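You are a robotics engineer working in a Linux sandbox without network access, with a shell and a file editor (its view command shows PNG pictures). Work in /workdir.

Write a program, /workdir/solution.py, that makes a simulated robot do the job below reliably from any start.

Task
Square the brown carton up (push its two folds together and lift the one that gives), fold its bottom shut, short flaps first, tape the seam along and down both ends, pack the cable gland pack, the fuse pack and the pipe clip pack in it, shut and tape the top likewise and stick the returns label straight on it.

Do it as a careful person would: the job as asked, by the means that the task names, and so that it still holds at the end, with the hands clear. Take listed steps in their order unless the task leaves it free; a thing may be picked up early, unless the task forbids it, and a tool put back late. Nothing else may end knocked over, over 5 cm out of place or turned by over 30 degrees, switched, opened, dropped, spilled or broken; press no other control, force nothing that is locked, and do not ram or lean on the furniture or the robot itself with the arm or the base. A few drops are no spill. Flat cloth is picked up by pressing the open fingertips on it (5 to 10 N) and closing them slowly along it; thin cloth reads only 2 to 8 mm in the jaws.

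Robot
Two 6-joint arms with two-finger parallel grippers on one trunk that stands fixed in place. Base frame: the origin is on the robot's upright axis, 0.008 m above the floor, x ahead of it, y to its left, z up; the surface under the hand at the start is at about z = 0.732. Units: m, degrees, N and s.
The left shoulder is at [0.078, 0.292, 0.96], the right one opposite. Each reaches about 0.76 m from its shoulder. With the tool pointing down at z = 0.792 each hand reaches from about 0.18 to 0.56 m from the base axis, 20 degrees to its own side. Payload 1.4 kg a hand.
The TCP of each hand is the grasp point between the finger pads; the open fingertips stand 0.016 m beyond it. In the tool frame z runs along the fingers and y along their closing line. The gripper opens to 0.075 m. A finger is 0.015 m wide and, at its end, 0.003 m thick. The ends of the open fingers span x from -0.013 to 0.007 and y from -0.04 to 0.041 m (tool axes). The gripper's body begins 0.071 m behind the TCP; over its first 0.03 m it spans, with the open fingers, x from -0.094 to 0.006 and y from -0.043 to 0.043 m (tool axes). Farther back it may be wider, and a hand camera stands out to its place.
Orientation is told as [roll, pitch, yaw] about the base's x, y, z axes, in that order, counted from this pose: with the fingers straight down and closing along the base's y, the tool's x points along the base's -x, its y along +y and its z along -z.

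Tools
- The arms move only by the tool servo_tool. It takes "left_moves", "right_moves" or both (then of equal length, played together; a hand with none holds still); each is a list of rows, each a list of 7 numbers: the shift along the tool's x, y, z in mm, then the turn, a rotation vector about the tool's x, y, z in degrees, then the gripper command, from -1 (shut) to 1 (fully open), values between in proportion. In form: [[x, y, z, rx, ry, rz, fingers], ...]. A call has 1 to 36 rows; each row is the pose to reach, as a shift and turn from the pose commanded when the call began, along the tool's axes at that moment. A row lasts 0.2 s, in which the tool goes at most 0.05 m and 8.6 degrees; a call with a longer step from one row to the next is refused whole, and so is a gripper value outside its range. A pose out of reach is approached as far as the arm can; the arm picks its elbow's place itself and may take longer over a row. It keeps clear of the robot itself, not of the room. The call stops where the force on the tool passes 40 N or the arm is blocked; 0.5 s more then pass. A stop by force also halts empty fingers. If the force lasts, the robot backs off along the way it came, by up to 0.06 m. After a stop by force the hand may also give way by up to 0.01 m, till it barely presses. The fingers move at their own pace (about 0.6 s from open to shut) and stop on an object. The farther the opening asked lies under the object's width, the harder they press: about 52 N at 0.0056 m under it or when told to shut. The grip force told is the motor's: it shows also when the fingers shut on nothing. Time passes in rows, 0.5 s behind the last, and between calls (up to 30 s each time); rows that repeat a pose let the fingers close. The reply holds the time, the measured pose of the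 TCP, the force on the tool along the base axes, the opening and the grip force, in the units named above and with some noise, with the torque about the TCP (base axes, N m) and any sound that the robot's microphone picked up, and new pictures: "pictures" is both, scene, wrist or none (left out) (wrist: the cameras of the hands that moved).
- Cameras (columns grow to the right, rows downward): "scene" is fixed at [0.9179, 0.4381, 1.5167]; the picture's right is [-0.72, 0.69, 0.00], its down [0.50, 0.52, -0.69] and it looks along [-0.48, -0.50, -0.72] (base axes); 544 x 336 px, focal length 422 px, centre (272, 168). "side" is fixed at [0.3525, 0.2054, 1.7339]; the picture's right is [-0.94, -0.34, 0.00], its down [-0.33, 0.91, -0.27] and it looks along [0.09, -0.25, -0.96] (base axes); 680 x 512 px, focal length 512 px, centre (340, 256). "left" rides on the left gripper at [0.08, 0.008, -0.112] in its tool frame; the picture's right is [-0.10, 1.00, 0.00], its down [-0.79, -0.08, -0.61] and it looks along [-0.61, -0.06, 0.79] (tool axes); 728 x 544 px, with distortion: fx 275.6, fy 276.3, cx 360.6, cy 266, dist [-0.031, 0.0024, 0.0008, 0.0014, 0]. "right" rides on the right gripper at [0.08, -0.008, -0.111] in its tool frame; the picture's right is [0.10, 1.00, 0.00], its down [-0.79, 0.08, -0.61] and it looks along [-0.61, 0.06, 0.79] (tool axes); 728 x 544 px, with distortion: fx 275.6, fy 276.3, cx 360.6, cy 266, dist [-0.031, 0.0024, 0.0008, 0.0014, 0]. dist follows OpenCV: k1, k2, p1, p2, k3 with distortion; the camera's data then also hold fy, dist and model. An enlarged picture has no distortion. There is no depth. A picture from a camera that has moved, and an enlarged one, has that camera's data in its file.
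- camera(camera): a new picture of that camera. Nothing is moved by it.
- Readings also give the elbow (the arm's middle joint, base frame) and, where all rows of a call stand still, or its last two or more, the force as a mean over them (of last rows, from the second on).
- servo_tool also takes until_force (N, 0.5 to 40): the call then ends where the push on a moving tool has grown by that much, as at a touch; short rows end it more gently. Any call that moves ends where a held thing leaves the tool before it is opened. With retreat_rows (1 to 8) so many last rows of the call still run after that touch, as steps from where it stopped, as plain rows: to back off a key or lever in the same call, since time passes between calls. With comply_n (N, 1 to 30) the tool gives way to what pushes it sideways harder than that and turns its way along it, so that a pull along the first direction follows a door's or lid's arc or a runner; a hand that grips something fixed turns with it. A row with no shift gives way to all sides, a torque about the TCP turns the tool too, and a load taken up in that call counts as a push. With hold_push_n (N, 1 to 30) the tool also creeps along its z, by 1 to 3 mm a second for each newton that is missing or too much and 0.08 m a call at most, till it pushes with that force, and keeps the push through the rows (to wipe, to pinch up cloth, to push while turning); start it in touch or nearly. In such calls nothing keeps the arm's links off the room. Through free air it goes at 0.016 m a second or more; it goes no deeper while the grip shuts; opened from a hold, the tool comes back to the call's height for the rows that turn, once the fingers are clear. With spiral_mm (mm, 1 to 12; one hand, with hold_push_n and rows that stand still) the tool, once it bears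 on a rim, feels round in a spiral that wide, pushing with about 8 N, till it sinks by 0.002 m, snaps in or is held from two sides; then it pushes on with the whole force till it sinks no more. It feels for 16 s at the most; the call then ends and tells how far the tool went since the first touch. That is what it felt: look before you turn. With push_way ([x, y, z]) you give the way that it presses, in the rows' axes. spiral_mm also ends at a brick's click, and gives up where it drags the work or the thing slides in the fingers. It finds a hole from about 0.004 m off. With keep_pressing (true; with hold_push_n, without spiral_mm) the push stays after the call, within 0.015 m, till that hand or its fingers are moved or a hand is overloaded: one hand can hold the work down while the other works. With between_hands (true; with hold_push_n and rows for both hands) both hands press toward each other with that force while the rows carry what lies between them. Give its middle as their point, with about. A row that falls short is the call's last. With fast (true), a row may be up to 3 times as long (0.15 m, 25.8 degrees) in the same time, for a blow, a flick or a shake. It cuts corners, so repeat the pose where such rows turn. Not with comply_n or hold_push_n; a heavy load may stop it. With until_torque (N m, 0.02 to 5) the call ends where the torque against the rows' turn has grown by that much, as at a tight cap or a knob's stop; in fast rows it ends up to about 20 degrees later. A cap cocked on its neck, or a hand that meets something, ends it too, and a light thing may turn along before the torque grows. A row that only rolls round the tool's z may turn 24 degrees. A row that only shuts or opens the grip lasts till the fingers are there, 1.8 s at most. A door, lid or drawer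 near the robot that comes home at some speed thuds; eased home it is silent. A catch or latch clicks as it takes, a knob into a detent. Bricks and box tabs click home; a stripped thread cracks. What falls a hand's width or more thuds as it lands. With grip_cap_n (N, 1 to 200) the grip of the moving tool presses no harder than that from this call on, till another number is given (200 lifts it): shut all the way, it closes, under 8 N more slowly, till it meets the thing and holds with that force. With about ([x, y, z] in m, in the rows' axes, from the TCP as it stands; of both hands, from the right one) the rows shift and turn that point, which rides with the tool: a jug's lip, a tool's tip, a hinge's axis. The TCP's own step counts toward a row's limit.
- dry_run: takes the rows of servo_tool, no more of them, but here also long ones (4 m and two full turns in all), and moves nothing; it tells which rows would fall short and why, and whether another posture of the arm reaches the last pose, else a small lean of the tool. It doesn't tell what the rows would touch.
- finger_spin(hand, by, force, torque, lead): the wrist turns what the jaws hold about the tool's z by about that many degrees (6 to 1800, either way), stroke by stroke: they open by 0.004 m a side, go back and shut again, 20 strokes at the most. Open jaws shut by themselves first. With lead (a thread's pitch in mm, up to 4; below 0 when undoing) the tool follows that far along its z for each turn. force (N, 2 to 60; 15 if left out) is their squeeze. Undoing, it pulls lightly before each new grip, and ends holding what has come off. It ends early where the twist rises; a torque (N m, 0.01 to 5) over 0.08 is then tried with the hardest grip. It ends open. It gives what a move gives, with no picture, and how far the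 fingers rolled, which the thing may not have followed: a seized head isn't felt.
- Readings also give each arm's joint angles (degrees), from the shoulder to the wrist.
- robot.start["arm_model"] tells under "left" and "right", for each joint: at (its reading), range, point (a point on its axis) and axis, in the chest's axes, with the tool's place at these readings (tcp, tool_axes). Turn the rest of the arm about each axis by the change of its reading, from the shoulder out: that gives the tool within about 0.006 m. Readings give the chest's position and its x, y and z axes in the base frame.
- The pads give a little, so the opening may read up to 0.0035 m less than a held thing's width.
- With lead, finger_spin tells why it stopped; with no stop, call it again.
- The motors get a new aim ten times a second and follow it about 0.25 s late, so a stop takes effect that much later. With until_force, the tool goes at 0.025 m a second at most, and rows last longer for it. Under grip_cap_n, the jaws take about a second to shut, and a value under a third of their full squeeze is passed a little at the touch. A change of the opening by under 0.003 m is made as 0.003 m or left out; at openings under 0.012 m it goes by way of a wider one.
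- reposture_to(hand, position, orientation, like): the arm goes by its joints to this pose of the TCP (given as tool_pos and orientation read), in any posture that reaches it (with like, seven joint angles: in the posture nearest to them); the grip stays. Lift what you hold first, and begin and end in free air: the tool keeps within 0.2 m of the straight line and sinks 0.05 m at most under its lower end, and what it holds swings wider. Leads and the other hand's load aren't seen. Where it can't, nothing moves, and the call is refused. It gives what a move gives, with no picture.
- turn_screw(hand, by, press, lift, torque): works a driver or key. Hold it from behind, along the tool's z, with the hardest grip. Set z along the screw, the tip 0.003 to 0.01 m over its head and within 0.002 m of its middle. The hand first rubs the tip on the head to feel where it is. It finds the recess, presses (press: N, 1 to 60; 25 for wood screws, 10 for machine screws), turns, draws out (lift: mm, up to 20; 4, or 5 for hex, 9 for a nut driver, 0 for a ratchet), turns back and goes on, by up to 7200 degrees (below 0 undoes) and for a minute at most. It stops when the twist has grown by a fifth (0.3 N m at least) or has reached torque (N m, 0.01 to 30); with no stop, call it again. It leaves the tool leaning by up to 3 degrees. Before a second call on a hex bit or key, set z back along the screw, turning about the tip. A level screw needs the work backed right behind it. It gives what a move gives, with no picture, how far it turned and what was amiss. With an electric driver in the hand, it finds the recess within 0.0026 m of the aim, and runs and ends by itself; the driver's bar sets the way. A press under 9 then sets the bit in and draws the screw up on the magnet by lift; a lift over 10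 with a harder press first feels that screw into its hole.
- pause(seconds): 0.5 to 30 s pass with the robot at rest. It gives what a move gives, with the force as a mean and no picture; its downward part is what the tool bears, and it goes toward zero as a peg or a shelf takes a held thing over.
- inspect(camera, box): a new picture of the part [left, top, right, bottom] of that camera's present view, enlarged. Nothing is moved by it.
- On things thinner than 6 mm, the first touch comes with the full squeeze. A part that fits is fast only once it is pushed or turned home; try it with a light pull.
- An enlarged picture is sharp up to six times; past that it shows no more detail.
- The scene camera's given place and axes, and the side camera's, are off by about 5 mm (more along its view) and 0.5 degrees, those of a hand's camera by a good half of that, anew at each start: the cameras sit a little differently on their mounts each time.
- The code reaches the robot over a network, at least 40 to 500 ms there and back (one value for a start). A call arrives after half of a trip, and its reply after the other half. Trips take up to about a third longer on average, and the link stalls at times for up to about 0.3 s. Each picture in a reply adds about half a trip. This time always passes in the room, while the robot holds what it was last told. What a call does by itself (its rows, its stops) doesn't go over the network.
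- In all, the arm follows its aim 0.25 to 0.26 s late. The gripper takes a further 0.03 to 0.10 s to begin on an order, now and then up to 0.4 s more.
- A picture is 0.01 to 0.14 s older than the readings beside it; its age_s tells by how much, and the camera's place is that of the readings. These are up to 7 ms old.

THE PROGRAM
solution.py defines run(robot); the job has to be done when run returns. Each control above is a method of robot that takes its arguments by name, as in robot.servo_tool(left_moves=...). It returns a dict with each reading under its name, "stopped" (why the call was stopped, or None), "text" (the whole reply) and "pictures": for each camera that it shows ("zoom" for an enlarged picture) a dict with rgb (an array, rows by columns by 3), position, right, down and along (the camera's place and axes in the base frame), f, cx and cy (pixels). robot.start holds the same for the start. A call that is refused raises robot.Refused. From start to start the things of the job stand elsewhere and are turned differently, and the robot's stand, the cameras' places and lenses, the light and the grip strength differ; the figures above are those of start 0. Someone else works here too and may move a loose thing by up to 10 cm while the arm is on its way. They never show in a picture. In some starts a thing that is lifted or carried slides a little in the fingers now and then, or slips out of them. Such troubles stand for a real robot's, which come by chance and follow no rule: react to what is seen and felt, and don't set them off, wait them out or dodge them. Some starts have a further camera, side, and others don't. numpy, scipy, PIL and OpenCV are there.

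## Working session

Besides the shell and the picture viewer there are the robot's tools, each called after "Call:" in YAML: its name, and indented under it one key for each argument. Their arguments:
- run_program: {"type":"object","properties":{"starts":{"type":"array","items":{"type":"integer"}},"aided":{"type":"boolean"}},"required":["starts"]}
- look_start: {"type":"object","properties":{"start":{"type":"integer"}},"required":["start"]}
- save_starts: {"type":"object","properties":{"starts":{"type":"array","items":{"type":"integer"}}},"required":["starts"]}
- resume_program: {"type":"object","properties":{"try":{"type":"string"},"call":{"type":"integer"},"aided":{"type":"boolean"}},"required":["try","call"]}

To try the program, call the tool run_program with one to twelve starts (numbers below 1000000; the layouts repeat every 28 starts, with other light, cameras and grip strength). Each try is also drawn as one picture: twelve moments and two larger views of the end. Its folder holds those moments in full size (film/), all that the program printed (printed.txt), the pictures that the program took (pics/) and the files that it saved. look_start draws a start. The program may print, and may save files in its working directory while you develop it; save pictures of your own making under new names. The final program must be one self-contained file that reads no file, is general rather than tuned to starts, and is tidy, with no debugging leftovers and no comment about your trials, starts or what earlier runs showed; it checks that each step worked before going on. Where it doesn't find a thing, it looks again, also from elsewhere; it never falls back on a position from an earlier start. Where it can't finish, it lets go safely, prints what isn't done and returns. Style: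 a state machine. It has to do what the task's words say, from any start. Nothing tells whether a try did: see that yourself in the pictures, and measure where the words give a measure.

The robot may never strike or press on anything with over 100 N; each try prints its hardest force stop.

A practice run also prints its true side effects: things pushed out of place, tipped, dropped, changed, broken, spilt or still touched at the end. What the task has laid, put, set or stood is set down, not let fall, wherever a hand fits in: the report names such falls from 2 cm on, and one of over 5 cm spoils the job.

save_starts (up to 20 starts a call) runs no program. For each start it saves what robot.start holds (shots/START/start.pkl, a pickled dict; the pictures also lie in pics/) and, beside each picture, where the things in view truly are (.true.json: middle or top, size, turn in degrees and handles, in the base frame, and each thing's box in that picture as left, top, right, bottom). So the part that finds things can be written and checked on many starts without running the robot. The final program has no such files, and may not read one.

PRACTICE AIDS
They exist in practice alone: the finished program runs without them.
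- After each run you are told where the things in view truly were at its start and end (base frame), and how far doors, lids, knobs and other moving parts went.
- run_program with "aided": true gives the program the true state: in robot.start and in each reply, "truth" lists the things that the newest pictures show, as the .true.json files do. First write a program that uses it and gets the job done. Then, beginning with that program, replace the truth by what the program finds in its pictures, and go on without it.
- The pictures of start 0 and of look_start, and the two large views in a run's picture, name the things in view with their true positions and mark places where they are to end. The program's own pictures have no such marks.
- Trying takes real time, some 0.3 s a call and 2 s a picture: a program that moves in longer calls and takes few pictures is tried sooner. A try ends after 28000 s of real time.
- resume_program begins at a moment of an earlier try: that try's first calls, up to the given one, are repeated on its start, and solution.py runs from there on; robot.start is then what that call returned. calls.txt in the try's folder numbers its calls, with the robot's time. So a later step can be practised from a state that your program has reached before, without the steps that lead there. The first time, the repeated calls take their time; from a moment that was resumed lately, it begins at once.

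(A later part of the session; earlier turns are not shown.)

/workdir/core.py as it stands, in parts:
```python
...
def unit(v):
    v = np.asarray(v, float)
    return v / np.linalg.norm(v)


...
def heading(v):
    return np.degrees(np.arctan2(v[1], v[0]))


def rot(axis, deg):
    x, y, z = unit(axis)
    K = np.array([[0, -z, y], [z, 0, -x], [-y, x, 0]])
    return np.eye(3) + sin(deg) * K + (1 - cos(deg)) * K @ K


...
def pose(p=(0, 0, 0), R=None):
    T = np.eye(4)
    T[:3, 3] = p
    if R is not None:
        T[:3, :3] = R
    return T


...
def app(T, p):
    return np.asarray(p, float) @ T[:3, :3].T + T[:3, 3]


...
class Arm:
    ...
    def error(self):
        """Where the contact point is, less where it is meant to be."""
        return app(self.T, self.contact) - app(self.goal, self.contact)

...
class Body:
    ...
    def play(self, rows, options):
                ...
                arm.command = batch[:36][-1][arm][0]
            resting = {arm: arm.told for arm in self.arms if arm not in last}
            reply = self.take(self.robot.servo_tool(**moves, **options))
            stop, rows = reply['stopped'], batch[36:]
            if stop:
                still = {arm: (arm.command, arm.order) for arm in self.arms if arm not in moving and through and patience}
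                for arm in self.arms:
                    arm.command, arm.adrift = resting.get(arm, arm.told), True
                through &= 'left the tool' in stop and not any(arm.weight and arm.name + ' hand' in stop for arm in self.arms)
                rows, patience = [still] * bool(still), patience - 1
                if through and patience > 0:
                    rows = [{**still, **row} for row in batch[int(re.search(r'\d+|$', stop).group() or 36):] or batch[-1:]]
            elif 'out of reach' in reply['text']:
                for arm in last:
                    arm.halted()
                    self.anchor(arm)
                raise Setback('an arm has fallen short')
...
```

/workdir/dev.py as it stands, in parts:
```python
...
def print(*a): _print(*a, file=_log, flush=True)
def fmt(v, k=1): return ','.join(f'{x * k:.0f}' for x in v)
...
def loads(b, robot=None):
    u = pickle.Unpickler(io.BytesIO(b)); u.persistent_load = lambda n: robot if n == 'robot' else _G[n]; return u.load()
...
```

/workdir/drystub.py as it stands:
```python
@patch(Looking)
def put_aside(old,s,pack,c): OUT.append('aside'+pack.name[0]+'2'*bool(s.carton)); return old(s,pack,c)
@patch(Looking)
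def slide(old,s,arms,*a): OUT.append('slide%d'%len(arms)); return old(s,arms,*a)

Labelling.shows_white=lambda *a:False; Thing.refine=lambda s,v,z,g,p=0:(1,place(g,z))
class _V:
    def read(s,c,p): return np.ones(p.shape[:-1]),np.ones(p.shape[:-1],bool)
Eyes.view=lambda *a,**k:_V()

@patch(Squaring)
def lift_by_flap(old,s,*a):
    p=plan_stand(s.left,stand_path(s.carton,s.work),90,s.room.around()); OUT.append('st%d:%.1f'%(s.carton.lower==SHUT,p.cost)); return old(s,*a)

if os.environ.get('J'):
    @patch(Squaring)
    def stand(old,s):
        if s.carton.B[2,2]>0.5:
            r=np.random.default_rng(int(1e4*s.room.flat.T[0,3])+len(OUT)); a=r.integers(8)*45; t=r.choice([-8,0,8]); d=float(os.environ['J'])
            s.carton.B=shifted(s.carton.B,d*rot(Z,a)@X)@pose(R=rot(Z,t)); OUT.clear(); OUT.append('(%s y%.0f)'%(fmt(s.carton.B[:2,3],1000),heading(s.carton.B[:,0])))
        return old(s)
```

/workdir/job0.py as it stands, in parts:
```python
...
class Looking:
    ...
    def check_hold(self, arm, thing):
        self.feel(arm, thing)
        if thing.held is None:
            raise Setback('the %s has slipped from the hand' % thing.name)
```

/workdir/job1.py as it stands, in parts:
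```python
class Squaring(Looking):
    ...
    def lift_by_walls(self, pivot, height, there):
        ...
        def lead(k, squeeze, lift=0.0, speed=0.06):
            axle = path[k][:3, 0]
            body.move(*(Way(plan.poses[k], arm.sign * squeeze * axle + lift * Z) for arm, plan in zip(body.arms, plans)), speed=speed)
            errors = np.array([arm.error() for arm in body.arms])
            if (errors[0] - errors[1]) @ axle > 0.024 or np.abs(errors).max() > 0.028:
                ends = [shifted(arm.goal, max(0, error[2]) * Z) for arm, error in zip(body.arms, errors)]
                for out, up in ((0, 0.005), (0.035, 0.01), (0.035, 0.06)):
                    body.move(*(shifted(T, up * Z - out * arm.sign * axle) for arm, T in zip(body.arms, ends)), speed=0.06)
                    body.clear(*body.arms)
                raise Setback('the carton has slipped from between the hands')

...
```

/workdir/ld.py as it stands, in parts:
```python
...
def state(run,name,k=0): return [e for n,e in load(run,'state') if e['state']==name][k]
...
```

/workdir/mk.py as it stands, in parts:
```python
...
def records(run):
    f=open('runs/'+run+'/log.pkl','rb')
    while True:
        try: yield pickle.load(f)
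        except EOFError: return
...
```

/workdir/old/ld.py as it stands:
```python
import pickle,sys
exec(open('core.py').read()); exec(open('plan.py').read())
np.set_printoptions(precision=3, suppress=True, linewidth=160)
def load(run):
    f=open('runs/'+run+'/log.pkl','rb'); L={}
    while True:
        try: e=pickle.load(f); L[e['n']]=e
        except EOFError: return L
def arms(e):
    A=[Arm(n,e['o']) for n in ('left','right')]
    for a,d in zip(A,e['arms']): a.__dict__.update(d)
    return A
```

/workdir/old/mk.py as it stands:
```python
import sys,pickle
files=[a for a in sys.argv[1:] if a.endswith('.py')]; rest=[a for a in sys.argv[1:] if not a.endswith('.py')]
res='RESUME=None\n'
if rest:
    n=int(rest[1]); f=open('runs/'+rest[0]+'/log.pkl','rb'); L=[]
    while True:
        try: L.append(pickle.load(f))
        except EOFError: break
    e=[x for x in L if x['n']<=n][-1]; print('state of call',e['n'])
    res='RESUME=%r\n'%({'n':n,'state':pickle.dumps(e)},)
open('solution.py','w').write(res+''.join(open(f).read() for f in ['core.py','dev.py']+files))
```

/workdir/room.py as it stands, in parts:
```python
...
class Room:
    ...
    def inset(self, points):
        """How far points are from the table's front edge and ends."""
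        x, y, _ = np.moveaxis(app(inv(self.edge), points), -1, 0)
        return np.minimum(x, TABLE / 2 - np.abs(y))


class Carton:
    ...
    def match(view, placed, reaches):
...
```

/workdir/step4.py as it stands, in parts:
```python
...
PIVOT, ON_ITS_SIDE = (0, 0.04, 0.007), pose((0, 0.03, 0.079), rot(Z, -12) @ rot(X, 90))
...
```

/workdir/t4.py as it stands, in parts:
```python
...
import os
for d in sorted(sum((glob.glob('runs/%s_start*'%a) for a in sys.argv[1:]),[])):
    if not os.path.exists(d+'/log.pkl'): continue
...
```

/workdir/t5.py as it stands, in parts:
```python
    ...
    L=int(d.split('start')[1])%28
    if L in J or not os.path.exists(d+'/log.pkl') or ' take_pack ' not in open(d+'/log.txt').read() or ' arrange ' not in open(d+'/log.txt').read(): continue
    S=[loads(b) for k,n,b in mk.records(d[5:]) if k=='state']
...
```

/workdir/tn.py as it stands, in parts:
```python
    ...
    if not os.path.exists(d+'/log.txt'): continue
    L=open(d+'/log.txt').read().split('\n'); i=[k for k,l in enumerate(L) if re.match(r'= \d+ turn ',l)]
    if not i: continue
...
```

```bash
cd /workdir && cat > tn2.py <<'E'
exec(open('ld.py').read())
import re,os
for d in sorted(sum((glob.glob('runs/%s_start*'%a) for a in sys.argv[1:]),[])):
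    if not os.path.exists(d+'/log.txt') or not os.path.exists(d+'/log.pkl'): continue
    L=open(d+'/log.txt').read().split('\n'); i=[k for k,l in enumerate(L) if re.match(r'= \d+ turn ',l)]
    if not i: continue
    j=next((k for k in range(i[0]+1,len(L)) if L[k][:1]=='='),len(L))
    leads=[l for l in L[i[0]:j] if ' lead ' in l]
    ns=[int(l.split()[0]) for l in leads][:7]; out=[]
    slip=any('slipped from between' in l for l in L[i[0]:j])
    drops=sum('slipped from the hand' in l and l[0]=='!' or 'left the tool' in l for l in L)
    if len(ns)<6: print(d,'short'); continue
    for k,n,b in mk.records(d[5:]):
        if k=='move' and n in (ns[2],ns[4],ns[5]):
            e=loads(b); l,r=e['arms']; ax=unit(l.force) if np.linalg.norm(l.force)>0 else X; ax=unit(ax*[1,1,0])
            def pr(a):
                x,y,z=(a.sign*ax)@a.T[:3,:3]; return '%d/%d'%(heading((z,x)),heading((z,y)))
            out.append('%s %s'%(pr(l),pr(r))+(' e %s %s'%(fmt([l.error()@ax,l.error()[2]],1000),fmt([-r.error()@ax,r.error()[2]],1000)) if n!=ns[2] else ''))
    print(d[5:].replace('start',''),'SLIP' if slip else '    ',drops,' | '.join(out),[re.findall(r' t(\d+)',l)[-1:] and int(re.findall(r' t(\d+)',l)[-1]) for l in leads[3:7]])
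E
python3 tn2.py '13?' '14?' '15?' '16?' 2>&1 | cut -c1-170
```

```text
134_82      3 -16/16 24/-51 | -19/3 23/-37 e 2,4 1,-1 | -20/3 22/-37 e 1,-1 2,-3 [92, 94, 168, 180]
134_84      1 -18/10 28/50 | -19/-2 13/40 e 3,6 0,-4 | -19/-2 13/40 e 2,6 1,-2 [91, 91, 162, 180]
134_85      3 -9/21 19/-61 | -18/8 24/-46 e 2,3 1,1 | -18/8 23/-45 e 2,2 3,-2 [91, 93, 177, 180]
134_88      8 -18/14 26/-54 | -19/-1 23/-37 e 3,4 1,-2 | -19/-1 22/-37 e 3,6 2,-2 [91, 92, 167, 146]
runs/134_start89 short
134_92      2 -14/16 30/51 | -19/3 13/40 e 2,6 1,-2 | -20/3 13/40 e 1,-0 2,-3 [90, 92, 166, 180]
134_94      1 -19/-5 17/-64 | -11/-18 23/-49 e 3,8 2,-2 | -10/-18 22/-49 e 4,11 2,-4 [91, 90, 175, 179]
137_101      3 -18/15 34/54 | -19/-2 12/40 e 3,4 2,1 | -18/-2 13/40 e 4,9 1,-2 [92, 93, 166, 180]
137_102      1 -9/21 31/52 | -17/8 12/41 e 4,6 -2,-3 | -17/7 12/40 e 3,6 -0,-4 [91, 91, 163, 180]
runs/137_start104 short
137_106      1 -14/17 30/52 | -18/3 13/40 e 3,6 -0,-0 | -19/2 13/40 e 2,4 0,-0 [90, 91, 157, 179]
137_98      3 -18/12 30/51 | -19/-2 13/40 e 4,7 1,-0 | -18/-2 13/40 e 3,7 2,-2 [92, 92, 169, 180]
144_100 SLIP 2 -13/18 32/52 | -17/2 13/40 e 7,14 1,-4 | 12/55 97/96 e -0,2 0,1 [92, 92, 90]
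144_103      2 -14/18 32/52 | -18/2 13/40 e 5,7 -1,-0 | -18/2 13/40 e 4,8 0,0 [92, 92, 153, 180]
144_105 SLIP 2 -18/12 29/51 | -19/-1 13/40 e 4,8 -0,-5 | -13/-2 15/35 e 17,36 28,5 [91, 91, 172, 180]
144_107      2 -14/17 32/52 | -18/3 13/40 e 3,6 -1,-1 | -19/3 13/40 e 2,5 -1,-1 [92, 91, 156, 179]
144_108      1 -8/21 34/53 | -17/8 13/40 e 3,6 -0,-2 | -17/7 13/40 e 3,4 1,-3 [91, 92, 175, 180]
144_95      0 -7/22 34/53 | -16/7 13/40 e 5,10 -1,-2 | -17/7 13/40 e 4,9 1,-3 [91, 91, 177, 180]
144_96      2 -15/16 29/51 | -19/2 13/41 e 3,6 -2,-1 | -19/2 13/40 e 1,3 -0,-0 [90, 91, 148, 180]
144_97      2 -17/9 28/50 | -22/-3 13/41 e 5,9 -2,2 | -23/-2 14/40 e 2,3 0,-3 [91, 94, 167, 180]
148_410      2 -9/21 32/52 | -17/7 13/40 e 5,9 -1,-3 | -17/7 13/40 e 3,8 0,-3 [91, 91, 148, 180]
148_411      1 -8/32 31/52 | -19/22 12/40 e 4,6 -1,-0 | -19/22 13/40 e 2,2 1,0 [91, 91, 163, 180]
148_416 SLIP 1 -7/22 26/-56 | -17/8 23/-37 e 4,5 1,-1 | -16/7 22/-37 e 4,12 1,0 [91, 91, 175, 180]
149_105 SLIP 0 -18/12 29/51 | -19/-2 12/40 e 4,9 -1,-4 | -14/-2 14/35 e 16,33 26,4 [91, 91, 180, 180]
153_105 SLIP 0 -18/12 29/51 | -19/-2 13/40 e 4,9 -1,-6 | -14/-2 15/35 e 16,34 27,4 [91, 90, 178, 180]
runs/154_start416 short
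runs/155_start417 short
157_418      1 -14/18 26/-54 | -18/2 23/-38 e 4,7 -0,-2 | -18/2 22/-37 e 4,10 1,-1 [91, 91, 145, 180]
157_420      4 -13/20 35/54 | -18/2 13/40 e 5,10 -1,-3 | -18/2 13/39 e 2,7 1,-1 [91, 91, 169, 180]
157_421      2 -13/18 31/60 | -18/2 6/48 e 6,11 -0,-2 | -18/2 7/48 e 5,11 1,-3 [91, 92, 173, 177]
157_422 SLIP 0 -17/11 31/52 | -23/-2 12/40 e 5,6 -1,1 | -18/-4 15/35 e 20,34 28,7 [90, 92, 180, 180]
157_423      1 -14/17 31/52 | -18/2 13/40 e 6,11 -1,-4 | -18/2 13/40 e 4,9 2,-3 [91, 91, 171, 180]
157_424      2 -8/21 25/-54 | -16/7 23/-37 e 6,11 0,-4 | -16/7 22/-37 e 6,14 2,-4 [92, 91, 173, 179]
157_425      0 -18/15 34/54 | -19/-2 12/40 e 4,7 2,1 | -18/-2 13/40 e 4,9 3,-1 [91, 91, 163, 180]
158_426      2 -9/34 20/-59 | -12/21 23/-46 e 5,10 2,-2 | -11/20 23/-46 e 6,13 2,-2 [91, 91, 175, 178]
158_427      1 -14/18 33/53 | -18/3 13/40 e 4,7 -2,-3 | -19/2 13/40 e 2,4 -0,-2 [92, 91, 172, 179]
158_428      2 -14/18 33/52 | -18/2 13/40 e 4,9 0,-4 | -18/2 13/40 e 3,7 1,-1 [91, 91, 163, 180]
158_429      3 -18/15 33/53 | -19/-2 12/40 e 3,4 2,-1 | -19/-2 12/40 e 1,1 2,-1 [90, 92, 155, 179]
158_430      2 -10/20 30/51 | -16/7 13/40 e 6,11 -1,-4 | -17/7 13/40 e 3,7 1,-3 [91, 90, 168, 180]
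158_431      2 -18/14 26/-54 | -19/-2 23/-37 e 3,6 -0,-4 | -18/-2 23/-37 e 3,10 0,-3 [91, 91, 175, 147]
158_432 SLIP 2 -8/33 32/53 | -19/22 12/40 e 2,5 -0,-2 | -14/17 15/35 e 22,38 28,4 [92, 92, 180, 180]
163_433      4 -13/18 32/53 | -18/2 13/40 e 6,12 -2,-2 | -18/2 13/39 e 3,10 0,-3 [91, 91, 175, 180]
163_434      1 -18/14 32/52 | -18/-2 13/40 e 5,8 0,-3 | -18/-2 13/40 e 3,9 1,-1 [90, 91, 170, 180]
163_435      2 -18/12 29/51 | -19/-2 13/40 e 3,6 0,-1 | -19/-2 13/40 e 2,4 2,-1 [92, 91, 160, 180]
163_436      4 -17/15 35/53 | -17/-2 12/40 e 7,12 -0,-5 | -17/-2 13/39 e 5,11 2,-2 [91, 91, 174, 180]
163_437 SLIP 1 -17/16 36/54 | -19/-1 12/40 e 6,5 2,3 | -14/-2 14/35 e 16,31 28,3 [94, 95, 145, 168]
163_438 SLIP 3 -18/14 32/53 | -19/-1 13/40 e 2,5 1,-4 | -14/-2 15/35 e 17,33 30,7 [91, 91, 180, 180]
163_439      2 -14/26 34/53 | -15/10 13/40 e 7,12 -1,-2 | -16/10 13/40 e 4,11 2,-2 [91, 91, 171, 180]
163_475      4 -4/26 1/-62 | -17/10 11/-42 e 1,4 3,0 | -15/9 11/-42 e 3,10 2,-3 [91, 93, 170, 179]
```

```bash
cd /workdir && cat mk.py; for r in 149 150 151 152 153; do echo == $r; diff <(grep -v RESUME runs/149_start105/solution.py) <(grep -v RESUME runs/${r}_start105/solution.py) | cut -c1-200 | head -14; W=170 ./lt ${r}_105 26 | grep -v "^~\|travel\|come_away"; done
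```

```text
"""mk.py [until=state,..] [try state[#k]] [as=state] [extra.py ..] | final"""
import sys,pickle,glob,re
def source():
    s=''.join(open(f).read() for f in ['core.py','plan.py','see.py','room.py']+sorted(glob.glob('step?.py'))+sorted(glob.glob('job?.py')))
    return s.replace('STEPS',re.findall(r'^class (\w+)',s.split('class Job(')[0],re.M)[-1])
def records(run):
    f=open('runs/'+run+'/log.pkl','rb')
    while True:
        try: yield pickle.load(f)
        except EOFError: return
if __name__=='__main__':
    A=sys.argv[1:]
    if A==['final']: open('solution.py','w').write(source()); sys.exit()
    kw=dict(a.split('=') for a in A if '=' in a); rest=[a for a in A if '=' not in a and not a.endswith('.py')]; res=None
    if rest:
        ns=[int(l.split()[1]) for l in open('runs/%s/log.txt'%rest[0]) if l.startswith('= ') and l.split()[2]==rest[1].split('#')[0]]
        n=ns[int((rest[1]+'#0').split('#')[1])]; res={'n':n,'state':[b for k,m,b in records(rest[0]) if k=='state' and m==n and rest[1].split('#')[0].encode() in b][0],'as':kw.get('as')}; print('resume',rest[0],n)
        if 'at' in kw: res['n']=int(kw['at']); res['arms']=[b for k,m,b in records(rest[0]) if k=='move' and m<=res['n']][-1]
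    open('solution.py','w').write(source()+'\nRESUME=%r\nUNTIL=%r\n'%(res,kw.get('until','').split(','))+''.join(open(f).read() for f in ['dev.py']+[a for a in A if a.endswith('.py')]))
== 149
= 367 turn_over 383s @389,-137,858 y-43 t90
= 367 turn 383s @389,-137,858 y-43 t90
  377 lead l 329,-29,856 e -1,-1,1 F 3,-3,-3 | r 500,-189,858 e -1,-4,-3 F -0,0,0 # @446,-85,858 y-43 t90 
  378 lead l 330,-29,855 e 0,-2,-0 F 3,-3,-1 | r 499,-188,857 e -2,-3,-4 F -2,2,0 # @446,-85,858 y-43 t90 
  379 lead l 330,-29,856 e 1,-2,0 F 6,-6,-1 | r 497,-187,858 e -4,-2,-3 F -5,5,0 # @445,-85,858 y-43 t90 
  380 lead l 332,-32,868 e 2,-4,9 F 6,-6,-1 | r 500,-187,861 e -1,-2,-3 F -6,4,1 # @446,-86,861 y-42 t91 
  381 lead l 361,7,867 e 0,-5,9 F -1,-0,4 | r 487,-183,860 e -1,-1,-4 F -4,6,1 # @460,-73,860 y-56 t91 
  382 lead l 370,-1,956 e 10,-12,33 F -0,-1,1 | r 468,-163,933 e -20,19,4 F -0,0,2 # @385,-110,810 y-57 t180 
  383 lead l 342,37,924 e -3,0,0 F -4,5,4 | r 503,-207,930 e -1,-0,1 F -0,-0,-0 # @385,-110,810 y-57 t180 
!SETBACK 383 the carton has slipped from between the hands ['turn:2456', 'lift_by_walls:2185', 'lead:2175']
turn: the carton has slipped from between the hands
= 386 turn 405s @383,-107,887 y-57 t180
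= 392 turn 414s @385,-111,810 y-57 t180
== 150
2699c2699
< UNTIL=['stand']
---
> UNTIL=['']
2809a2810,2825
> 
> def exp(self):
>     body, carton = self.body, self.carton
>     there=self.work @ ON_ITS_SIDE
>     path, plans = plan_lift(body.arms, carton, there, PIVOT, self.room.z + 0.187, self.room.around())
>     def lead(k, squeeze, lift=0.0, speed=0.06,t=1):
>         body.move(*(Way(blend(plan.poses[k-1],plan.poses[k],t), arm.sign * squeeze * path[k][:3, 0] + lift * Z) for arm, plan in zip(body.arms, plans)), speed=speed)
>     def snap():
>         self.eyes.view('left',[230,170,500,400]); self.eyes.view('right',[180,100,560,420]); self.eyes.close_up('scene',carton.B[:3,3],0.22)
= 367 exp 1s @389,-137,858 y-43 t90
  373 lead l 387,32,870 e 2,2,1 F 0,-1,-1 | r 559,-130,872 e 2,-2,-3 F 0,1,-0 # @444,-84,858 y-43 t90 
  374 lead l 388,33,867 e 3,3,-2 F 1,-2,0 | r 556,-128,871 e -1,-1,-4 F -2,2,-0 # @443,-82,858 y-44 t90 
  375 lead l 390,33,867 e 5,3,-2 F 4,-4,0 | r 554,-127,872 e -3,1,-3 F -5,5,-0 # @444,-80,858 y-45 t90 
  379 lead l 391,33,874 e 6,3,1 F 4,-4,1 | r 554,-127,880 e -2,-0,1 F -4,5,0 # @446,-79,862 y-46 t90 
  383 lead l 364,12,879 e 3,1,6 F 3,-5,0 | r 486,-180,874 e -3,2,-5 F -4,4,3 # @388,-112,859 y-56 t89 
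  387 lead l 363,12,890 e 2,1,4 F 3,-6,-0 | r 485,-179,887 e -3,3,-4 F -3,4,2 # @388,-112,868 y-56 t82 
  391 lead l 363,13,902 e 2,1,4 F 4,-6,-0 | r 484,-179,900 e -4,2,-4 F -3,4,2 # @389,-110,875 y-56 t73 
  395 lead l 363,12,916 e 3,1,5 F 4,-6,0 | r 485,-180,914 e -3,2,-2 F -3,4,2 # @394,-107,881 y-56 t58 
  399 lead l 371,8,937 e 10,-3,14 F 1,-2,-0 | r 473,-163,935 e -15,19,6 F -1,-0,2 # @412,-74,810 y-63 t0 
Not done: pack the cable gland pack, pack the fuse pack, pack the pipe clip pack, fold the top, tape the top, put the tape gun back, stick the label on straight.
= end 402 34s @412,-74,810 y-63 t0
== 151
2699c2699
< UNTIL=['stand']
---
> UNTIL=['']
2809a2810,2828
> 
> def exp(self):
>     self.turn_over()
>     body, carton = self.body, self.carton
>     there=self.work @ ON_ITS_SIDE
>     path, plans = plan_lift(body.arms, carton, there, PIVOT, self.room.z + 0.187, self.room.around())
>     def lead(k, squeeze, lift=0.0, speed=0.06,t=1):
>         body.move(*(Way(blend(plan.poses[k-1],plan.poses[k],t), arm.sign * squeeze * path[k][:3, 0] + lift * Z) for arm, plan in zip(body.arms, plans)), speed=speed)
>     def snap():
= 367 exp 0s @389,-137,858 y-43 t90
  371 lead l 329,-30,855 e -1,-2,-0 F 1,-1,-1 | r 503,-187,857 e 1,-2,-4 F -0,0,-0 # @446,-85,858 y-43 t90 
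  372 lead l 330,-29,856 e 0,-1,-0 F 3,-3,-1 | r 501,-186,857 e -0,-1,-4 F -2,2,-0 # @446,-85,858 y-43 t90 
  373 lead l 332,-29,855 e 2,-1,-0 F 7,-6,1 | r 499,-184,858 e -2,1,-3 F -8,7,0 # @443,-86,858 y-42 t90 
  377 lead l 333,-31,864 e 3,-3,6 F 6,-5,2 | r 500,-185,859 e -1,0,-5 F -9,7,1 # @444,-88,860 y-42 t91 
  381 lead l 364,4,874 e 4,-7,15 F 3,-5,2 | r 489,-182,858 e 1,-1,-6 F -6,9,1 # @460,-76,866 y-56 t90 
  385 lead l 368,4,914 e 7,-7,23 F 6,-10,-2 | r 489,-183,890 e 1,-1,-7 F -7,9,1 # @462,-76,889 y-57 t109 
  389 lead l 369,3,932 e 8,-8,28 F 7,-10,-2 | r 488,-183,900 e 0,-1,-9 F -7,9,2 # @459,-76,897 y-57 t119 
  393 lead l 371,2,945 e 10,-10,31 F 5,-8,-1 | r 488,-184,908 e 0,-3,-12 F -7,9,2 # @457,-78,902 y-57 t127 
  397 lead l 371,2,956 e 10,-9,33 F 5,-9,-2 | r 488,-184,918 e -0,-3,-11 F -7,9,2 # @456,-78,912 y-57 t128 
  401 lead l 416,27,901 e 27,-3,46 F 4,-10,-3 | r 521,-170,862 e 4,-6,2 F -5,12,-1 # @497,-64,873 y-61 t137 
Not done: pack the cable gland pack, pack the fuse pack, pack the pipe clip pack, fold the top, tape the top, put the tape gun back, stick the label on straight.
= end 401 34s @497,-64,873 y-61 t137
== 152
2699c2699
< UNTIL=['stand']
---
> UNTIL=['']
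2809a2810,2830
> def rel(self):
>     T=D.truth; c=lambda s:np.array(T['brown carton'+s]['centre']); ok=[('brown carton'+s in D.fresh)*1 for s in ('',' back wall',' left wall',' right wall')]
>     m=(c('')+c(' back wall'))/2; x=unit(c(' right wall')-c(' left wall')); y=unit(c('')-c(' back wall'))
>     R=aim(cross(x,y),x=x)
>     print('     rel',ok,fmt((app(self.left.T,TIP)-m)@R,1000),'/',fmt((app(self.right.T,TIP+.008*X)-m)@R,1000),'x',fmt(x,100),'y',fmt(y,100),'ql',self.left.q.round(1),'dq',(ik(1,self.left.command)[0]
> def exp(self):
>     self.turn_over()
>     body, carton = self.body, self.carton
>     there=self.work @ ON_ITS_SIDE
= 367 exp 0s @389,-137,858 y-43 t90
att [array([-0.32,  0.2 ,  0.93]), array([0.34, 0.74, 0.58])] [array([-0.35, -0.05,  0.94]), array([0.18, 0.64, 0.75])] [[-0.106  0.817  0.566]
 [ 0.345  0.565 -0.75 ]
 [-0.933  0.115 -0.342]]
  373 lead l 328,-29,856 e -2,-1,1 F 2,-2,-1 | r 501,-186,858 e -0,-1,-4 F -0,-0,-0 # @445,-84,858 y-43 t90 
     rel [1, 1, 1, 1] -123,41,2 / 108,40,6 x 72,-69,0 y -71,-70,0 ql [ 50.3  15.5 152.8 -57.8  86.9  -8. ] dq [-0.1  0.6 -0.1 -0.4  0.2  0. ]
  374 lead l 329,-29,856 e -1,-1,1 F 3,-3,-0 | r 500,-186,858 e -1,-0,-4 F -2,2,-0 # @445,-84,858 y-43 t90 
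     rel [1, 1, 1, 1] -122,39,2 / 107,41,6 x 73,-68,0 y -71,-70,0 ql [ 50.4  15.6 152.6 -57.6  87.1  -8.1] dq [-0.2  0.3 -0.7 -2.8  0.3  0. ]
  375 lead l 330,-29,857 e 0,-1,2 F 5,-5,-0 | r 499,-185,859 e -2,0,-3 F -5,5,0 # @442,-86,859 y-42 t91 
     rel [1, 1, 1, 1] -122,33,2 / 105,40,7 x 74,-67,0 y -70,-72,1 ql [ 50.4  15.7 152.6 -58.1  87.4  -8.1] dq [-0.4 -0.2 -1.7 -5.2  0.5 -0.3]
  376 lead l 331,-31,868 e 1,-3,9 F 5,-5,0 | r 501,-185,860 e -0,0,-4 F -6,4,1 # @444,-86,860 y-42 t91 
     rel [1, 1, 1, 1] -122,34,-7 / 105,40,6 x 75,-66,-0 y -69,-72,1 ql [ 50.4  13.9 152.6 -57.7  87.3  -8.1] dq [-0.4 -0.6 -1.9 -5.3  0.7 -0.2]
  377 lead l 360,8,867 e -1,-4,9 F 1,-2,2 | r 488,-182,860 e -0,0,-5 F -4,6,1 # @456,-74,859 y-55 t91 
     rel [1, 1, 1, 1] -122,32,-8 / 105,42,6 x 58,-82,0 y -84,-54,1 ql [ 39.7  13.2 154.3 -58.4  76.9 -11.7] dq [ 0.2 -0.6 -1.3 -4.2 -1.2 -0.3]
  378 lead l 361,8,886 e -0,-4,8 F 3,-5,0 | r 488,-182,881 e -0,0,-2 F -4,6,1 # @459,-73,872 y-56 t102 
     rel [1, 1, 1, 1] -122,39,-7 / 105,43,5 x 56,-83,0 y -83,-51,21 ql [ 39.7   7.7 153.2 -51.8  76.8 -11.8] dq [ 0.2 -0.6 -2.1 -4.2 -1.1 -0.1]
  380 lead l 362,9,898 e 1,-2,8 F 4,-6,-0 | r 487,-182,894 e -1,-0,-2 F -4,6,1 # @458,-73,879 y-56 t111 
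     rel [1, 1, 1, 1] -122,39,-6 / 105,42,5 x 55,-83,-0 y -80,-48,36 ql [ 39.4   4.4 152.2 -47.5  76.7 -12. ] dq [ 0.5 -0.8 -2.  -4.1 -1.   0. ]
  382 lead l 362,9,905 e 1,-3,8 F 4,-6,-0 | r 487,-182,901 e -1,0,-2 F -5,6,1 # @458,-73,881 y-57 t117 
     rel [1, 1, 1, 1] -122,41,-5 / 105,44,5 x 55,-83,-1 y -77,-45,45 ql [ 39.4   2.7 151.8 -45.5  76.8 -12. ] dq [ 0.5 -0.7 -2.1 -3.8 -1.   0. ]
  384 lead l 362,9,907 e 2,-3,6 F 3,-5,0 | r 488,-181,903 e -0,0,-3 F -5,5,1 # @458,-74,882 y-57 t120 
     rel [1, 1, 1, 1] -122,42,-5 / 105,43,5 x 55,-84,-0 y -75,-45,49 ql [ 39.4   2.4 151.4 -44.7  76.7 -12. ] dq [ 0.5 -1.2 -2.1 -3.6 -1.   0. ]
  386 lead l 362,9,910 e 1,-3,6 F 2,-4,1 | r 488,-182,908 e 0,0,-2 F -4,6,1 # @456,-74,882 y-57 t126 
     rel [1, 1, 1, 1] -122,43,-3 / 105,43,5 x 55,-84,-1 y -70,-41,58 ql [ 39.5   1.7 151.3 -43.9  76.9 -11.9] dq [ 0.4 -1.2 -2.2 -3.3 -1.2 -0.1]
== 153
1036a1037,1038
> TAPE_STRIPS = [(out, np.linspace(0.114 * out - 0.041 * Z, 0.114 * out - 0.017 * Z, 6)) for out in (X, -X)]
> TAPE_STRIPS.append((-Z, np.linspace((-0.09, 0, -0.054), (0.09, 0, -0.054), 12)))
1131a1134,1147
>     def postures(self, T):
>         """The four ways in which it can rest at a place of the table with its seam level."""
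>         corners = cuboid((0, 0.158, np.ptp(self.ends())))
>         return [T @ pose(-(corners @ R[2]).min() * Z, R) @ pose(-np.mean(self.ends()) * Z) for R in (rot(X, 90 * k) for k in range(4))]
> 
>     def agreement(self, views):
>         """How well the bottom's tape shows where it should. The outline alone is much the same either way up."""
>         contrasts = []
>         for view, (out, strip) in product(views, TAPE_STRIPS):
>             if self.lower == SHUT and unit(app(inv(self.B), view.T[:3, 3]) - strip.mean(0)) @ out > 0.25:
= 367 turn_over 0s @389,-137,858 y-43 t90
= 367 turn 0s @389,-137,858 y-43 t90
  375 lead l 329,-29,855 e -0,-2,-1 F 2,-2,-2 | r 502,-187,858 e 1,-1,-3 F -0,0,-0 # @446,-85,858 y-43 t90 
  376 lead l 330,-29,855 e 1,-2,-0 F 3,-4,-2 | r 501,-186,858 e -0,-1,-4 F -2,2,-0 # @446,-85,858 y-43 t90 
  377 lead l 331,-30,856 e 2,-2,0 F 5,-5,-1 | r 500,-185,859 e -1,0,-2 F -5,4,-0 # @444,-86,859 y-42 t90 
  378 lead l 330,-31,863 e 1,-3,5 F 5,-5,0 | r 500,-185,859 e -1,0,-5 F -6,4,1 # @444,-87,859 y-42 t91 
  379 lead l 362,7,867 e 1,-5,9 F 0,-2,3 | r 488,-183,859 e -1,-1,-6 F -4,6,0 # @457,-75,858 y-55 t90 
  380 lead l 371,-1,957 e 10,-13,34 F 1,-2,0 | r 470,-162,933 e -18,20,4 F -1,-0,2 # @360,-124,812 y-59 t178 
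  381 lead l 359,13,963 e -2,1,0 F -1,1,1 | r 486,-179,939 e -2,3,1 F -0,-1,0 # @330,-132,810 y-58 t180 
  382 lead l 341,40,968 e -1,-1,1 F -4,5,3 | r 505,-210,943 e -2,1,0 F -0,-1,-0 # @329,-129,887 y-58 t180 
!reach 383 right [ -9.  52.  47.  90.  22. -61.]
  383 lead l 341,41,1018 e -1,-1,0 F -4,5,3 | r 516,-212,984 e 9,-0,-9 F -1,-1,1 # @329,-129,887 y-58 t180 
!SETBACK 383 the carton has slipped from between the hands ['turn:2483', 'lift_by_walls:2207', 'lead:2197']
turn: the carton has slipped from between the hands
!reach 384 right [ -9.  52.  44.  90.  22. -61.]
!reach 386 right [ -8.  45.  50.  90.  29. -54.]
= 386 turn 27s @329,-129,887 y-58 t180
```

```bash
cd /workdir && W=170 ./lt 152_105 80 | grep -v "^~\|travel\|come_away" | tail -n +25; sed -n '/^def exp/,$p' runs/152_start105/solution.py; sed -n '/^def exp/,$p' runs/151_start105/solution.py | tail -9
```

```text
  388 lead l 362,9,913 e 1,-3,6 F 3,-5,0 | r 488,-182,911 e -0,0,-2 F -4,6,1 # @428,-92,861 y-59 t173 
     rel [1, 1, 1, 1] -122,48,11 / 105,46,7 x 52,-86,-2 y 10,8,99 ql [ 39.4   0.9 151.  -42.8  76.7 -12. ] dq [ 0.5 -1.2 -2.2 -3.3 -1.   0. ]
  390 lead l 362,9,915 e 1,-2,5 F 2,-4,0 | r 487,-182,913 e -1,0,-3 F -4,6,1 # @437,-86,858 y-59 t174 
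     rel [1, 1, 1, 1] -122,55,10 / 105,52,7 x 52,-85,-2 y -9,-4,100 ql [ 39.5   0.1 150.8 -41.8  76.8 -12. ] dq [ 0.5 -1.2 -2.3 -3.3 -1.   0. ]
  392 lead l 362,9,918 e 1,-2,5 F 3,-4,0 | r 487,-182,917 e -1,0,-2 F -4,6,1 # @438,-85,858 y-59 t172 
     rel [1, 1, 1, 1] -122,59,9 / 105,56,7 x 52,-85,-2 y -12,-5,99 ql [ 39.4  -0.5 150.6 -41.   76.8 -11.9] dq [ 0.5 -1.2 -2.4 -3.  -1.  -0. ]
  394 lead l 361,10,921 e 0,-2,5 F 2,-4,1 | r 487,-181,920 e -1,1,-2 F -4,6,1 # @434,-89,856 y-59 t179 
     rel [1, 1, 1, 0] -122,64,17 / 104,60,2 x 47,-88,-1 y -2,3,100 ql [ 39.5  -1.3 150.3 -39.9  76.9 -11.9] dq [ 0.4 -1.1 -2.5 -3.1 -1.2 -0. ]
  396 lead l 370,-4,955 e 9,-16,35 F -2,2,1 | r 468,-162,931 e -20,20,5 F 0,0,1 # @451,-65,810 y-56 t180 
     rel [1, 1, 1, 1] -96,145,34 / 88,116,45 x 55,-83,0 y -3,4,100 ql [ 40.   -2.5 148.3 -42.5  76.5 -11.9] dq [-0.1 -0.6 -0.8  0.6 -0.8 -0.1]
  398 lead l 370,-4,958 e 9,-16,35 F -2,2,1 | r 468,-162,935 e -20,20,6 F 0,0,1 # @451,-65,810 y-56 t180 
     rel [1, 1, 1, 1] -95,148,34 / 88,120,46 x 55,-83,0 y -3,4,100 ql [ 40.   -3.1 147.8 -41.6  76.4 -11.9] dq [-0.  -0.7 -0.7  0.7 -0.6 -0. ]
  400 lead l 401,8,899 e 11,-22,44 F -2,3,0 | r 498,-138,895 e -19,26,34 F 1,2,-5 # @453,-63,810 y-56 t180 
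     rel [1, 1, 1, 0] -88,89,5 / 85,80,8 x 55,-84,0 y -3,4,100 ql [ 33.9  16.1 150.  -64.8  69.9 -14.1] dq [-0.5  0.6 -0.2  2.  -0.6 -0.4]
Not done: pack the cable gland pack, pack the fuse pack, pack the pipe clip pack, fold the top, tape the top, put the tape gun back, stick the label on straight.
= end 400 43s @453,-63,810 y-56 t180
def exp(self):
    self.turn_over()
    body, carton = self.body, self.carton
    there=self.work @ ON_ITS_SIDE
    path, plans = plan_lift(body.arms, carton, there, PIVOT, self.room.z + 0.187, self.room.around())
    print('att',[ (path[1][:3,0]*a.sign@p.poses[1,:3,:3]).round(2) for a,p in zip(body.arms,plans)],[ (path[4][:3,0]*a.sign@p.poses[4,:3,:3]).round(2) for a,p in zip(body.arms,plans)], plans[0].poses[1,:3,:3])
    def lead(k, squeeze, lift=0.0, speed=0.06,t=1):
        body.move(*(Way(blend(plan.poses[k-1],plan.poses[k],t), arm.sign * squeeze * path[k][:3, 0] + lift * Z) for arm, plan in zip(body.arms, plans)), speed=speed, pictures='scene'); rel(self)
    self.bring({arm: Way(plan.poses[0], gap=0) for arm, plan in zip(body.arms, plans)})
    body.settle(*body.arms)
    S=7
    for squeeze in (0, 3, S): lead(1, squeeze)
    for k in (2, 3): lead(k, S, 0.5, 0.04)
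    for t in (.3,.5,.6,.65,.7,.75,.8,.85,.9,.95,1): lead(4, S, 0.5, 0.04,t); self.eyes.view('left',[230,170,500,400])
    lead(5,S,0.5,0.04)
Job.exp=exp; STAGES.append(('exp',))
    self.bring({arm: Way(plan.poses[0], gap=0) for arm, plan in zip(body.arms, plans)})
    body.settle(*body.arms)
    S=11
    for squeeze in (0, 3, S): lead(1, squeeze)
    snap()
    for k in (2, 3): lead(k, S, 0.5, 0.04); snap()
    for t in (.5,.7,.85,1): lead(4, S, 0.5, 0.04,t); snap()
    lead(5,S,0.5,0.04)
Job.exp=exp; STAGES.append(('exp',))
```

```bash
cd /workdir && python3 tn.py 144 157 158 163 2>&1 | cut -c1-190
```

```text
144_100 z 9,-2,-3 r -5,8,-3 32,2/46,9 e3 | 33,-2/47,9 e9 | 33,-1/48,10 e14 | 27,-0/41,2 e2 | 43,6/46,6 e-1
144_103 z 9,-2,-3 r -5,8,-3 29,8/41,9 e0 | 30,3/42,10 e4 | 28,1/43,10 e7 | 47,3/44,8 e8 | 46,8/45,10 e6
144_105 z 9,-2,-3 r -6,7,-3 32,3/38,7 e-0 | 32,-4/39,7 e5 | 34,-5/41,6 e8 | 149,-40/119,-44 e36 | 113,-102/114,-115 e0
144_107 z 9,-2,-3 r -5,8,-3 25,5/37,5 e-0 | 27,-1/37,6 e5 | 25,-2/38,6 e6 | 43,-3/41,2 e5 | 47,4/44,5 e4
144_108 z 9,-2,-3 r -5,8,-3 28,7/37,10 e0 | 28,1/37,10 e5 | 28,2/38,10 e6 | 51,3/40,4 e4 | 44,7/42,6 e4
144_95 z 9,-3,-3 r -5,8,-3 31,6/43,9 e2 | 30,-0/43,10 e7 | 30,-2/44,9 e10 | 50,5/44,9 e9 | 45,7/47,10 e6
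144_96 z 9,-2,-3 r -6,8,-3 31,6/41,7 e0 | 29,2/41,7 e2 | 29,1/42,7 e6 | 44,0/40,6 e3 | 42,9/41,8 e2
144_97 z 9,-0,-3 r -6,8,-3 27,4/40,8 e3 | 27,-1/40,8 e7 | 25,1/40,9 e9 | 47,1/41,6 e3 | 45,5/43,6 e3
157_418 z 9,-2,-3 r -5,8,-3 34,9/46,12 e-0 | 34,3/47,10 e4 | 33,2/47,11 e7 | 46,9/47,15 e10 | 43,16/45,19 e6
157_420 z 9,-3,-3 r -5,8,-3 29,8/42,7 e-3 | 30,1/41,8 e4 | 32,-5/42,7 e10 | 47,5/42,8 e7 | 47,10/44,9 e5
157_421 z 9,-3,-3 r -4,8,-5 32,2/48,9 e4 | 34,-1/47,9 e7 | 32,1/46,10 e11 | 47,7/44,13 e11 | 40,8/42,12 e10
157_422 z 9,-1,-3 r -5,8,-3 27,7/39,8 e-1 | 28,2/39,6 e1 | 24,2/38,6 e6 | 143,-35/116,-20 e34 | 150,-41/127,-23 e1
157_423 z 9,-2,-3 r -5,8,-3 34,5/47,9 e2 | 35,2/46,9 e3 | 33,-4/46,9 e11 | 51,10/43,11 e9 | 48,13/46,13 e7
157_424 z 9,-3,-3 r -5,8,-3 26,5/42,11 e2 | 29,3/42,12 e7 | 26,3/42,11 e11 | 40,-3/46,14 e14 | 44,10/44,13 e8
157_425 z 9,-2,-3 r -5,8,-3 35,3/42,0 e-1 | 35,-5/43,1 e5 | 34,-5/44,1 e7 | 53,1/48,4 e9 | 52,4/53,5 e7
158_426 z 8,-5,-3 r -5,7,-5 43,1/47,6 e3 | 43,0/46,6 e4 | 41,-2/46,6 e10 | 53,8/49,5 e13 | 47,10/49,7 e9
158_427 z 9,-2,-3 r -5,8,-3 28,7/42,11 e0 | 31,6/42,11 e3 | 32,1/43,11 e7 | 44,10/42,9 e4 | 42,13/42,9 e6
158_428 z 9,-2,-3 r -5,8,-3 36,3/48,7 e2 | 37,-1/48,8 e5 | 38,-5/49,8 e9 | 54,6/47,9 e7 | 47,12/49,12 e4
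158_429 z 9,-2,-3 r -5,8,-3 30,10/38,8 e-1 | 29,3/38,10 e1 | 25,4/39,9 e4 | 40,2/37,9 e1 | 43,6/38,9 e4
158_430 z 9,-2,-3 r -5,8,-3 31,6/44,8 e-1 | 32,2/45,9 e3 | 35,-3/43,7 e11 | 47,5/43,9 e7 | 46,10/46,10 e4
158_431 z 9,-2,-3 r -5,8,-3 29,5/39,9 e0 | 28,2/39,10 e3 | 29,-1/39,9 e6 | 49,13/46,12 e10 | 31,12/39,9 e5
158_432 z 8,-3,-5 r -5,8,-3 31,5/40,7 e0 | 31,4/40,8 e4 | 24,-1/41,7 e5 | 149,-38/115,-14 e38 | 154,-40/123,-17 e0
163_433 z 9,-2,-3 r -5,8,-3 27,3/39,5 e3 | 28,-2/39,6 e5 | 29,-5/39,6 e12 | 47,1/44,3 e10 | 49,5/45,4 e6
163_434 z 9,-2,-3 r -5,8,-3 34,8/48,8 e-1 | 34,-2/46,8 e6 | 35,-3/47,8 e8 | 52,6/42,13 e9 | 47,12/43,15 e6
163_435 z 9,-2,-3 r -6,8,-3 27,6/40,7 e0 | 28,2/39,7 e4 | 26,-1/39,8 e6 | 45,2/42,6 e4 | 42,6/45,7 e1
163_436 z 9,-2,-3 r -5,8,-3 32,5/44,10 e2 | 33,1/45,11 e6 | 33,-0/46,9 e12 | 47,16/46,13 e11 | 47,11/47,13 e7
163_437 z 9,-3,-3 r -5,8,-3 25,3/39,11 e4 | 27,2/38,10 e11 | 22,7/37,10 e5 | 130,32/98,30 e31 | 130,-142/81,-130 e1
163_438 z 9,-2,-3 r -5,8,-3 31,8/41,12 e1 | 30,0/41,11 e8 | 31,2/42,10 e5 | 142,-53/115,-49 e33 | 147,-52/124,-57 e-0
163_439 z 8,-4,-3 r -5,8,-3 27,5/41,9 e2 | 28,-0/40,9 e7 | 29,-1/41,8 e12 | 44,6/42,9 e11 | 46,9/43,9 e6
163_475 z 9,-3,-3 r -4,8,-3 27,13/40,14 e-1 | 29,7/40,13 e4 | 28,9/40,14 e4 | 45,10/42,8 e10 | 39,11/41,10 e6
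```

```bash
cd /workdir && cat > t.py <<'E'
exec(open('ld.py').read())
import re
for run in '144_105 149_105 153_105 157_422 158_432 163_437 163_438'.split():
    r=run.replace('_','_start'); e=state(r,'turn'); job=e['job']; room=job.room
    there=job.work@ON_ITS_SIDE; last=pose(app(there,PIVOT),rot(Z,heading(there[:,0]))); before=last@pose(-0.034*Y)
    L=open('runs/%s/log.txt'%r).read().split('\n'); i=[k for k,l in enumerate(L) if 'slipped from between' in l][0]
    ls=[l for l in L[:i] if ' lead ' in l]
    print(run,'work',fmt(job.work[:2,3],1000),'inset %.0f'%(room.inset(job.work[:3,3])*1000),'edge yaw %.0f'%heading(room.edge[:,0]),'axle',fmt(before[:2,3],1000),'%.0f'%(room.inset(before[:3,3])*1000),[re.findall('@.*',l)[0] for l in ls[-5:-2]])
E
python3 t.py; cat dry.py | head -50; cat da
```

```text
144_105 work 435,-85 inset 155 edge yaw 4 axle 422,-86 142 ['@442,-87,859 y-42 t90 ', '@444,-88,859 y-42 t91 ', '@457,-75,860 y-56 t91 ']
149_105 work 435,-85 inset 155 edge yaw 4 axle 422,-86 142 ['@445,-85,858 y-43 t90 ', '@446,-86,861 y-42 t91 ', '@460,-73,860 y-56 t91 ']
153_105 work 435,-85 inset 155 edge yaw 4 axle 422,-86 142 ['@457,-75,858 y-55 t90 ', '@360,-124,812 y-59 t178 ', '@330,-132,810 y-58 t180 ']
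157_422 work 435,-90 inset 184 edge yaw -7 axle 422,-91 171 ['@448,-75,868 y-53 t92 ', '@388,-100,818 y-52 t180 ', '@388,-100,818 y-52 t180 ']
158_432 work 425,-80 inset 164 edge yaw 67 axle 412,-81 158 ['@440,-68,861 y-51 t92 ', '@390,-102,811 y-52 t180 ', '@390,-102,811 y-52 t180 ']
163_437 work 460,-90 inset 131 edge yaw 2 axle 447,-91 118 ['@466,-70,878 y-52 t95 ', '@400,-96,839 y-55 t145 ', '@336,-133,826 y-57 t168 ']
163_438 work 440,-90 inset 169 edge yaw -11 axle 427,-91 156 ['@460,-75,868 y-53 t91 ', '@380,-119,818 y-58 t180 ', '@380,-119,818 y-58 t180 ']
"""dry.py RUN state [as] | dry.py L[,L..]|all [dz] : run the job with perfect arms and eyes"""
import os; os.environ['OMP_NUM_THREADS']='1'
exec(open('ld.py').read())
OUT=[]
def play(s,rows,options):
    for a in rows[0]:
        a.T=a.told=a.goal; a.command=rows[-1][a][0]; a.q=ik(a.sign,a.T)[0]
        a.gap=max(a.order,getattr(a,'width',0))
        if a.order>0.011: a.width=0; a.gap=a.order
        l=leeway(a.sign,np.array([r[a][0] for r in rows])).min()
        if l<0.01: OUT.append('reach(%s %s %.0f)'%([f for f in traceback.extract_stack() if f.name not in ('play','move','go')][-1].name,a.name[0],l))
    s.heard='rip'+' snap'*(traceback.extract_stack()[-4].name=='finish_tape' and traceback.extract_stack()[-3].name=='go'); return True
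Body.play=play; Body.wait=lambda s,t:None
def grip(s,arm,gap,cap=200):
    f=sys._getframe(1).f_locals; arm.order=gap
    arm.width=(f['load'].width if 'load' in f else 0.004) if gap==0 else 0; arm.gap=max(gap,arm.width); return arm.gap
Body.grip=grip
Eyes.view=lambda *a,**k:None; Eyes.close_ups=lambda *a:[]; Looking.glances=lambda *a:[]
Carton.find=Thing.find=lambda *a,**k:True; Thing.find_hold=lambda s,*a:a[2]
if os.path.exists('drystub.py'): exec(open('drystub.py').read())
def go(job,name,until=()):
    OUT.clear(); st=getattr(job,name); t=time.time()
    try:
        while st and st.__name__ not in until: name=st.__name__; st=st()
        r='ok'
    except Setback as e: r='SETBACK %s %s'%(e,'>'.join(dict.fromkeys(f.name for f in traceback.extract_tb(e.__traceback__)[2:] if f.name[0] not in '<_')))
    return '%s %s %.0fs %s'%(name,r,time.time()-t,' '.join(dict.fromkeys(OUT)))
def fresh(L,dz=0):
    class R: start=pickle.load(open(glob.glob('shots/*/start.pkl')[0],'rb'))
    job=Job(R); job.room=room=upgrade(loads(open('lay.pkl','rb').read())[L]); dz=0.737+dz-room.z; room.z+=dz
    for t in [room.flat,room.gun,room.label,room.leaflet]+room.packs: t.T=shifted(t.T,dz*Z)
    for a in job.body.arms: a.goal=a.T=a.told=a.command=fk(a.sign,REST)[0]; a.q=REST
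    return job
def resumed(run,name):
    job=state(run,name.split('#')[0],int((name+'#0').split('#')[1]))['job']; upgrade(job.room); job.carton and job.carton.__dict__.setdefault('sprung',False); [setattr(a,'adrift',False) for a in job.body.arms]
    job.__dict__.setdefault('lost', None); job.torn=False; job.setbacks=Counter(); job.__dict__.setdefault('done', {'pack the ' + p.name for p in job.__dict__.get('packed', [])}); job.body.__dict__.setdefault('trail',[])
    for a in job.body.arms: a.width=a.gap*(a.order==0)
    return job
def one(a):
    try: return '%d %s'%(a[0],go(fresh(*a),'arrange'))
    except Exception: return '%d %s'%(a[0],str([(f.name,f.lineno) for f in traceback.extract_tb(sys.exc_info()[2])][-2:])+repr(sys.exc_info()[1]))
if __name__=='__main__' and len(sys.argv)>1:
    A=sys.argv[1:]
    if '_' in A[0]:
        print(go(resumed(*A[:2]),A[-1].split('#')[0]))
    else:
        import multiprocessing as mp
        with mp.Pool() as p: print('\n'.join(p.map(one,[(L,float((A+[0])[1])) for L in (sorted(loads(open('lay.pkl','rb').read())) if A[0]=='all' else map(int,A[0].split(',')))],1)))
#!/bin/sh
python3 dry.py "$@" | sed 's/check_label ok [0-9]*s//; s/st[01]:[012]\.[0-9]//g; s/aside. //g; s/slide2 //; s/reach([a-z_]* r -[0-9])//g; s/SETBACK //' | tr '\n' ';' | tr -s ' ' | cut -c1-2500
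```

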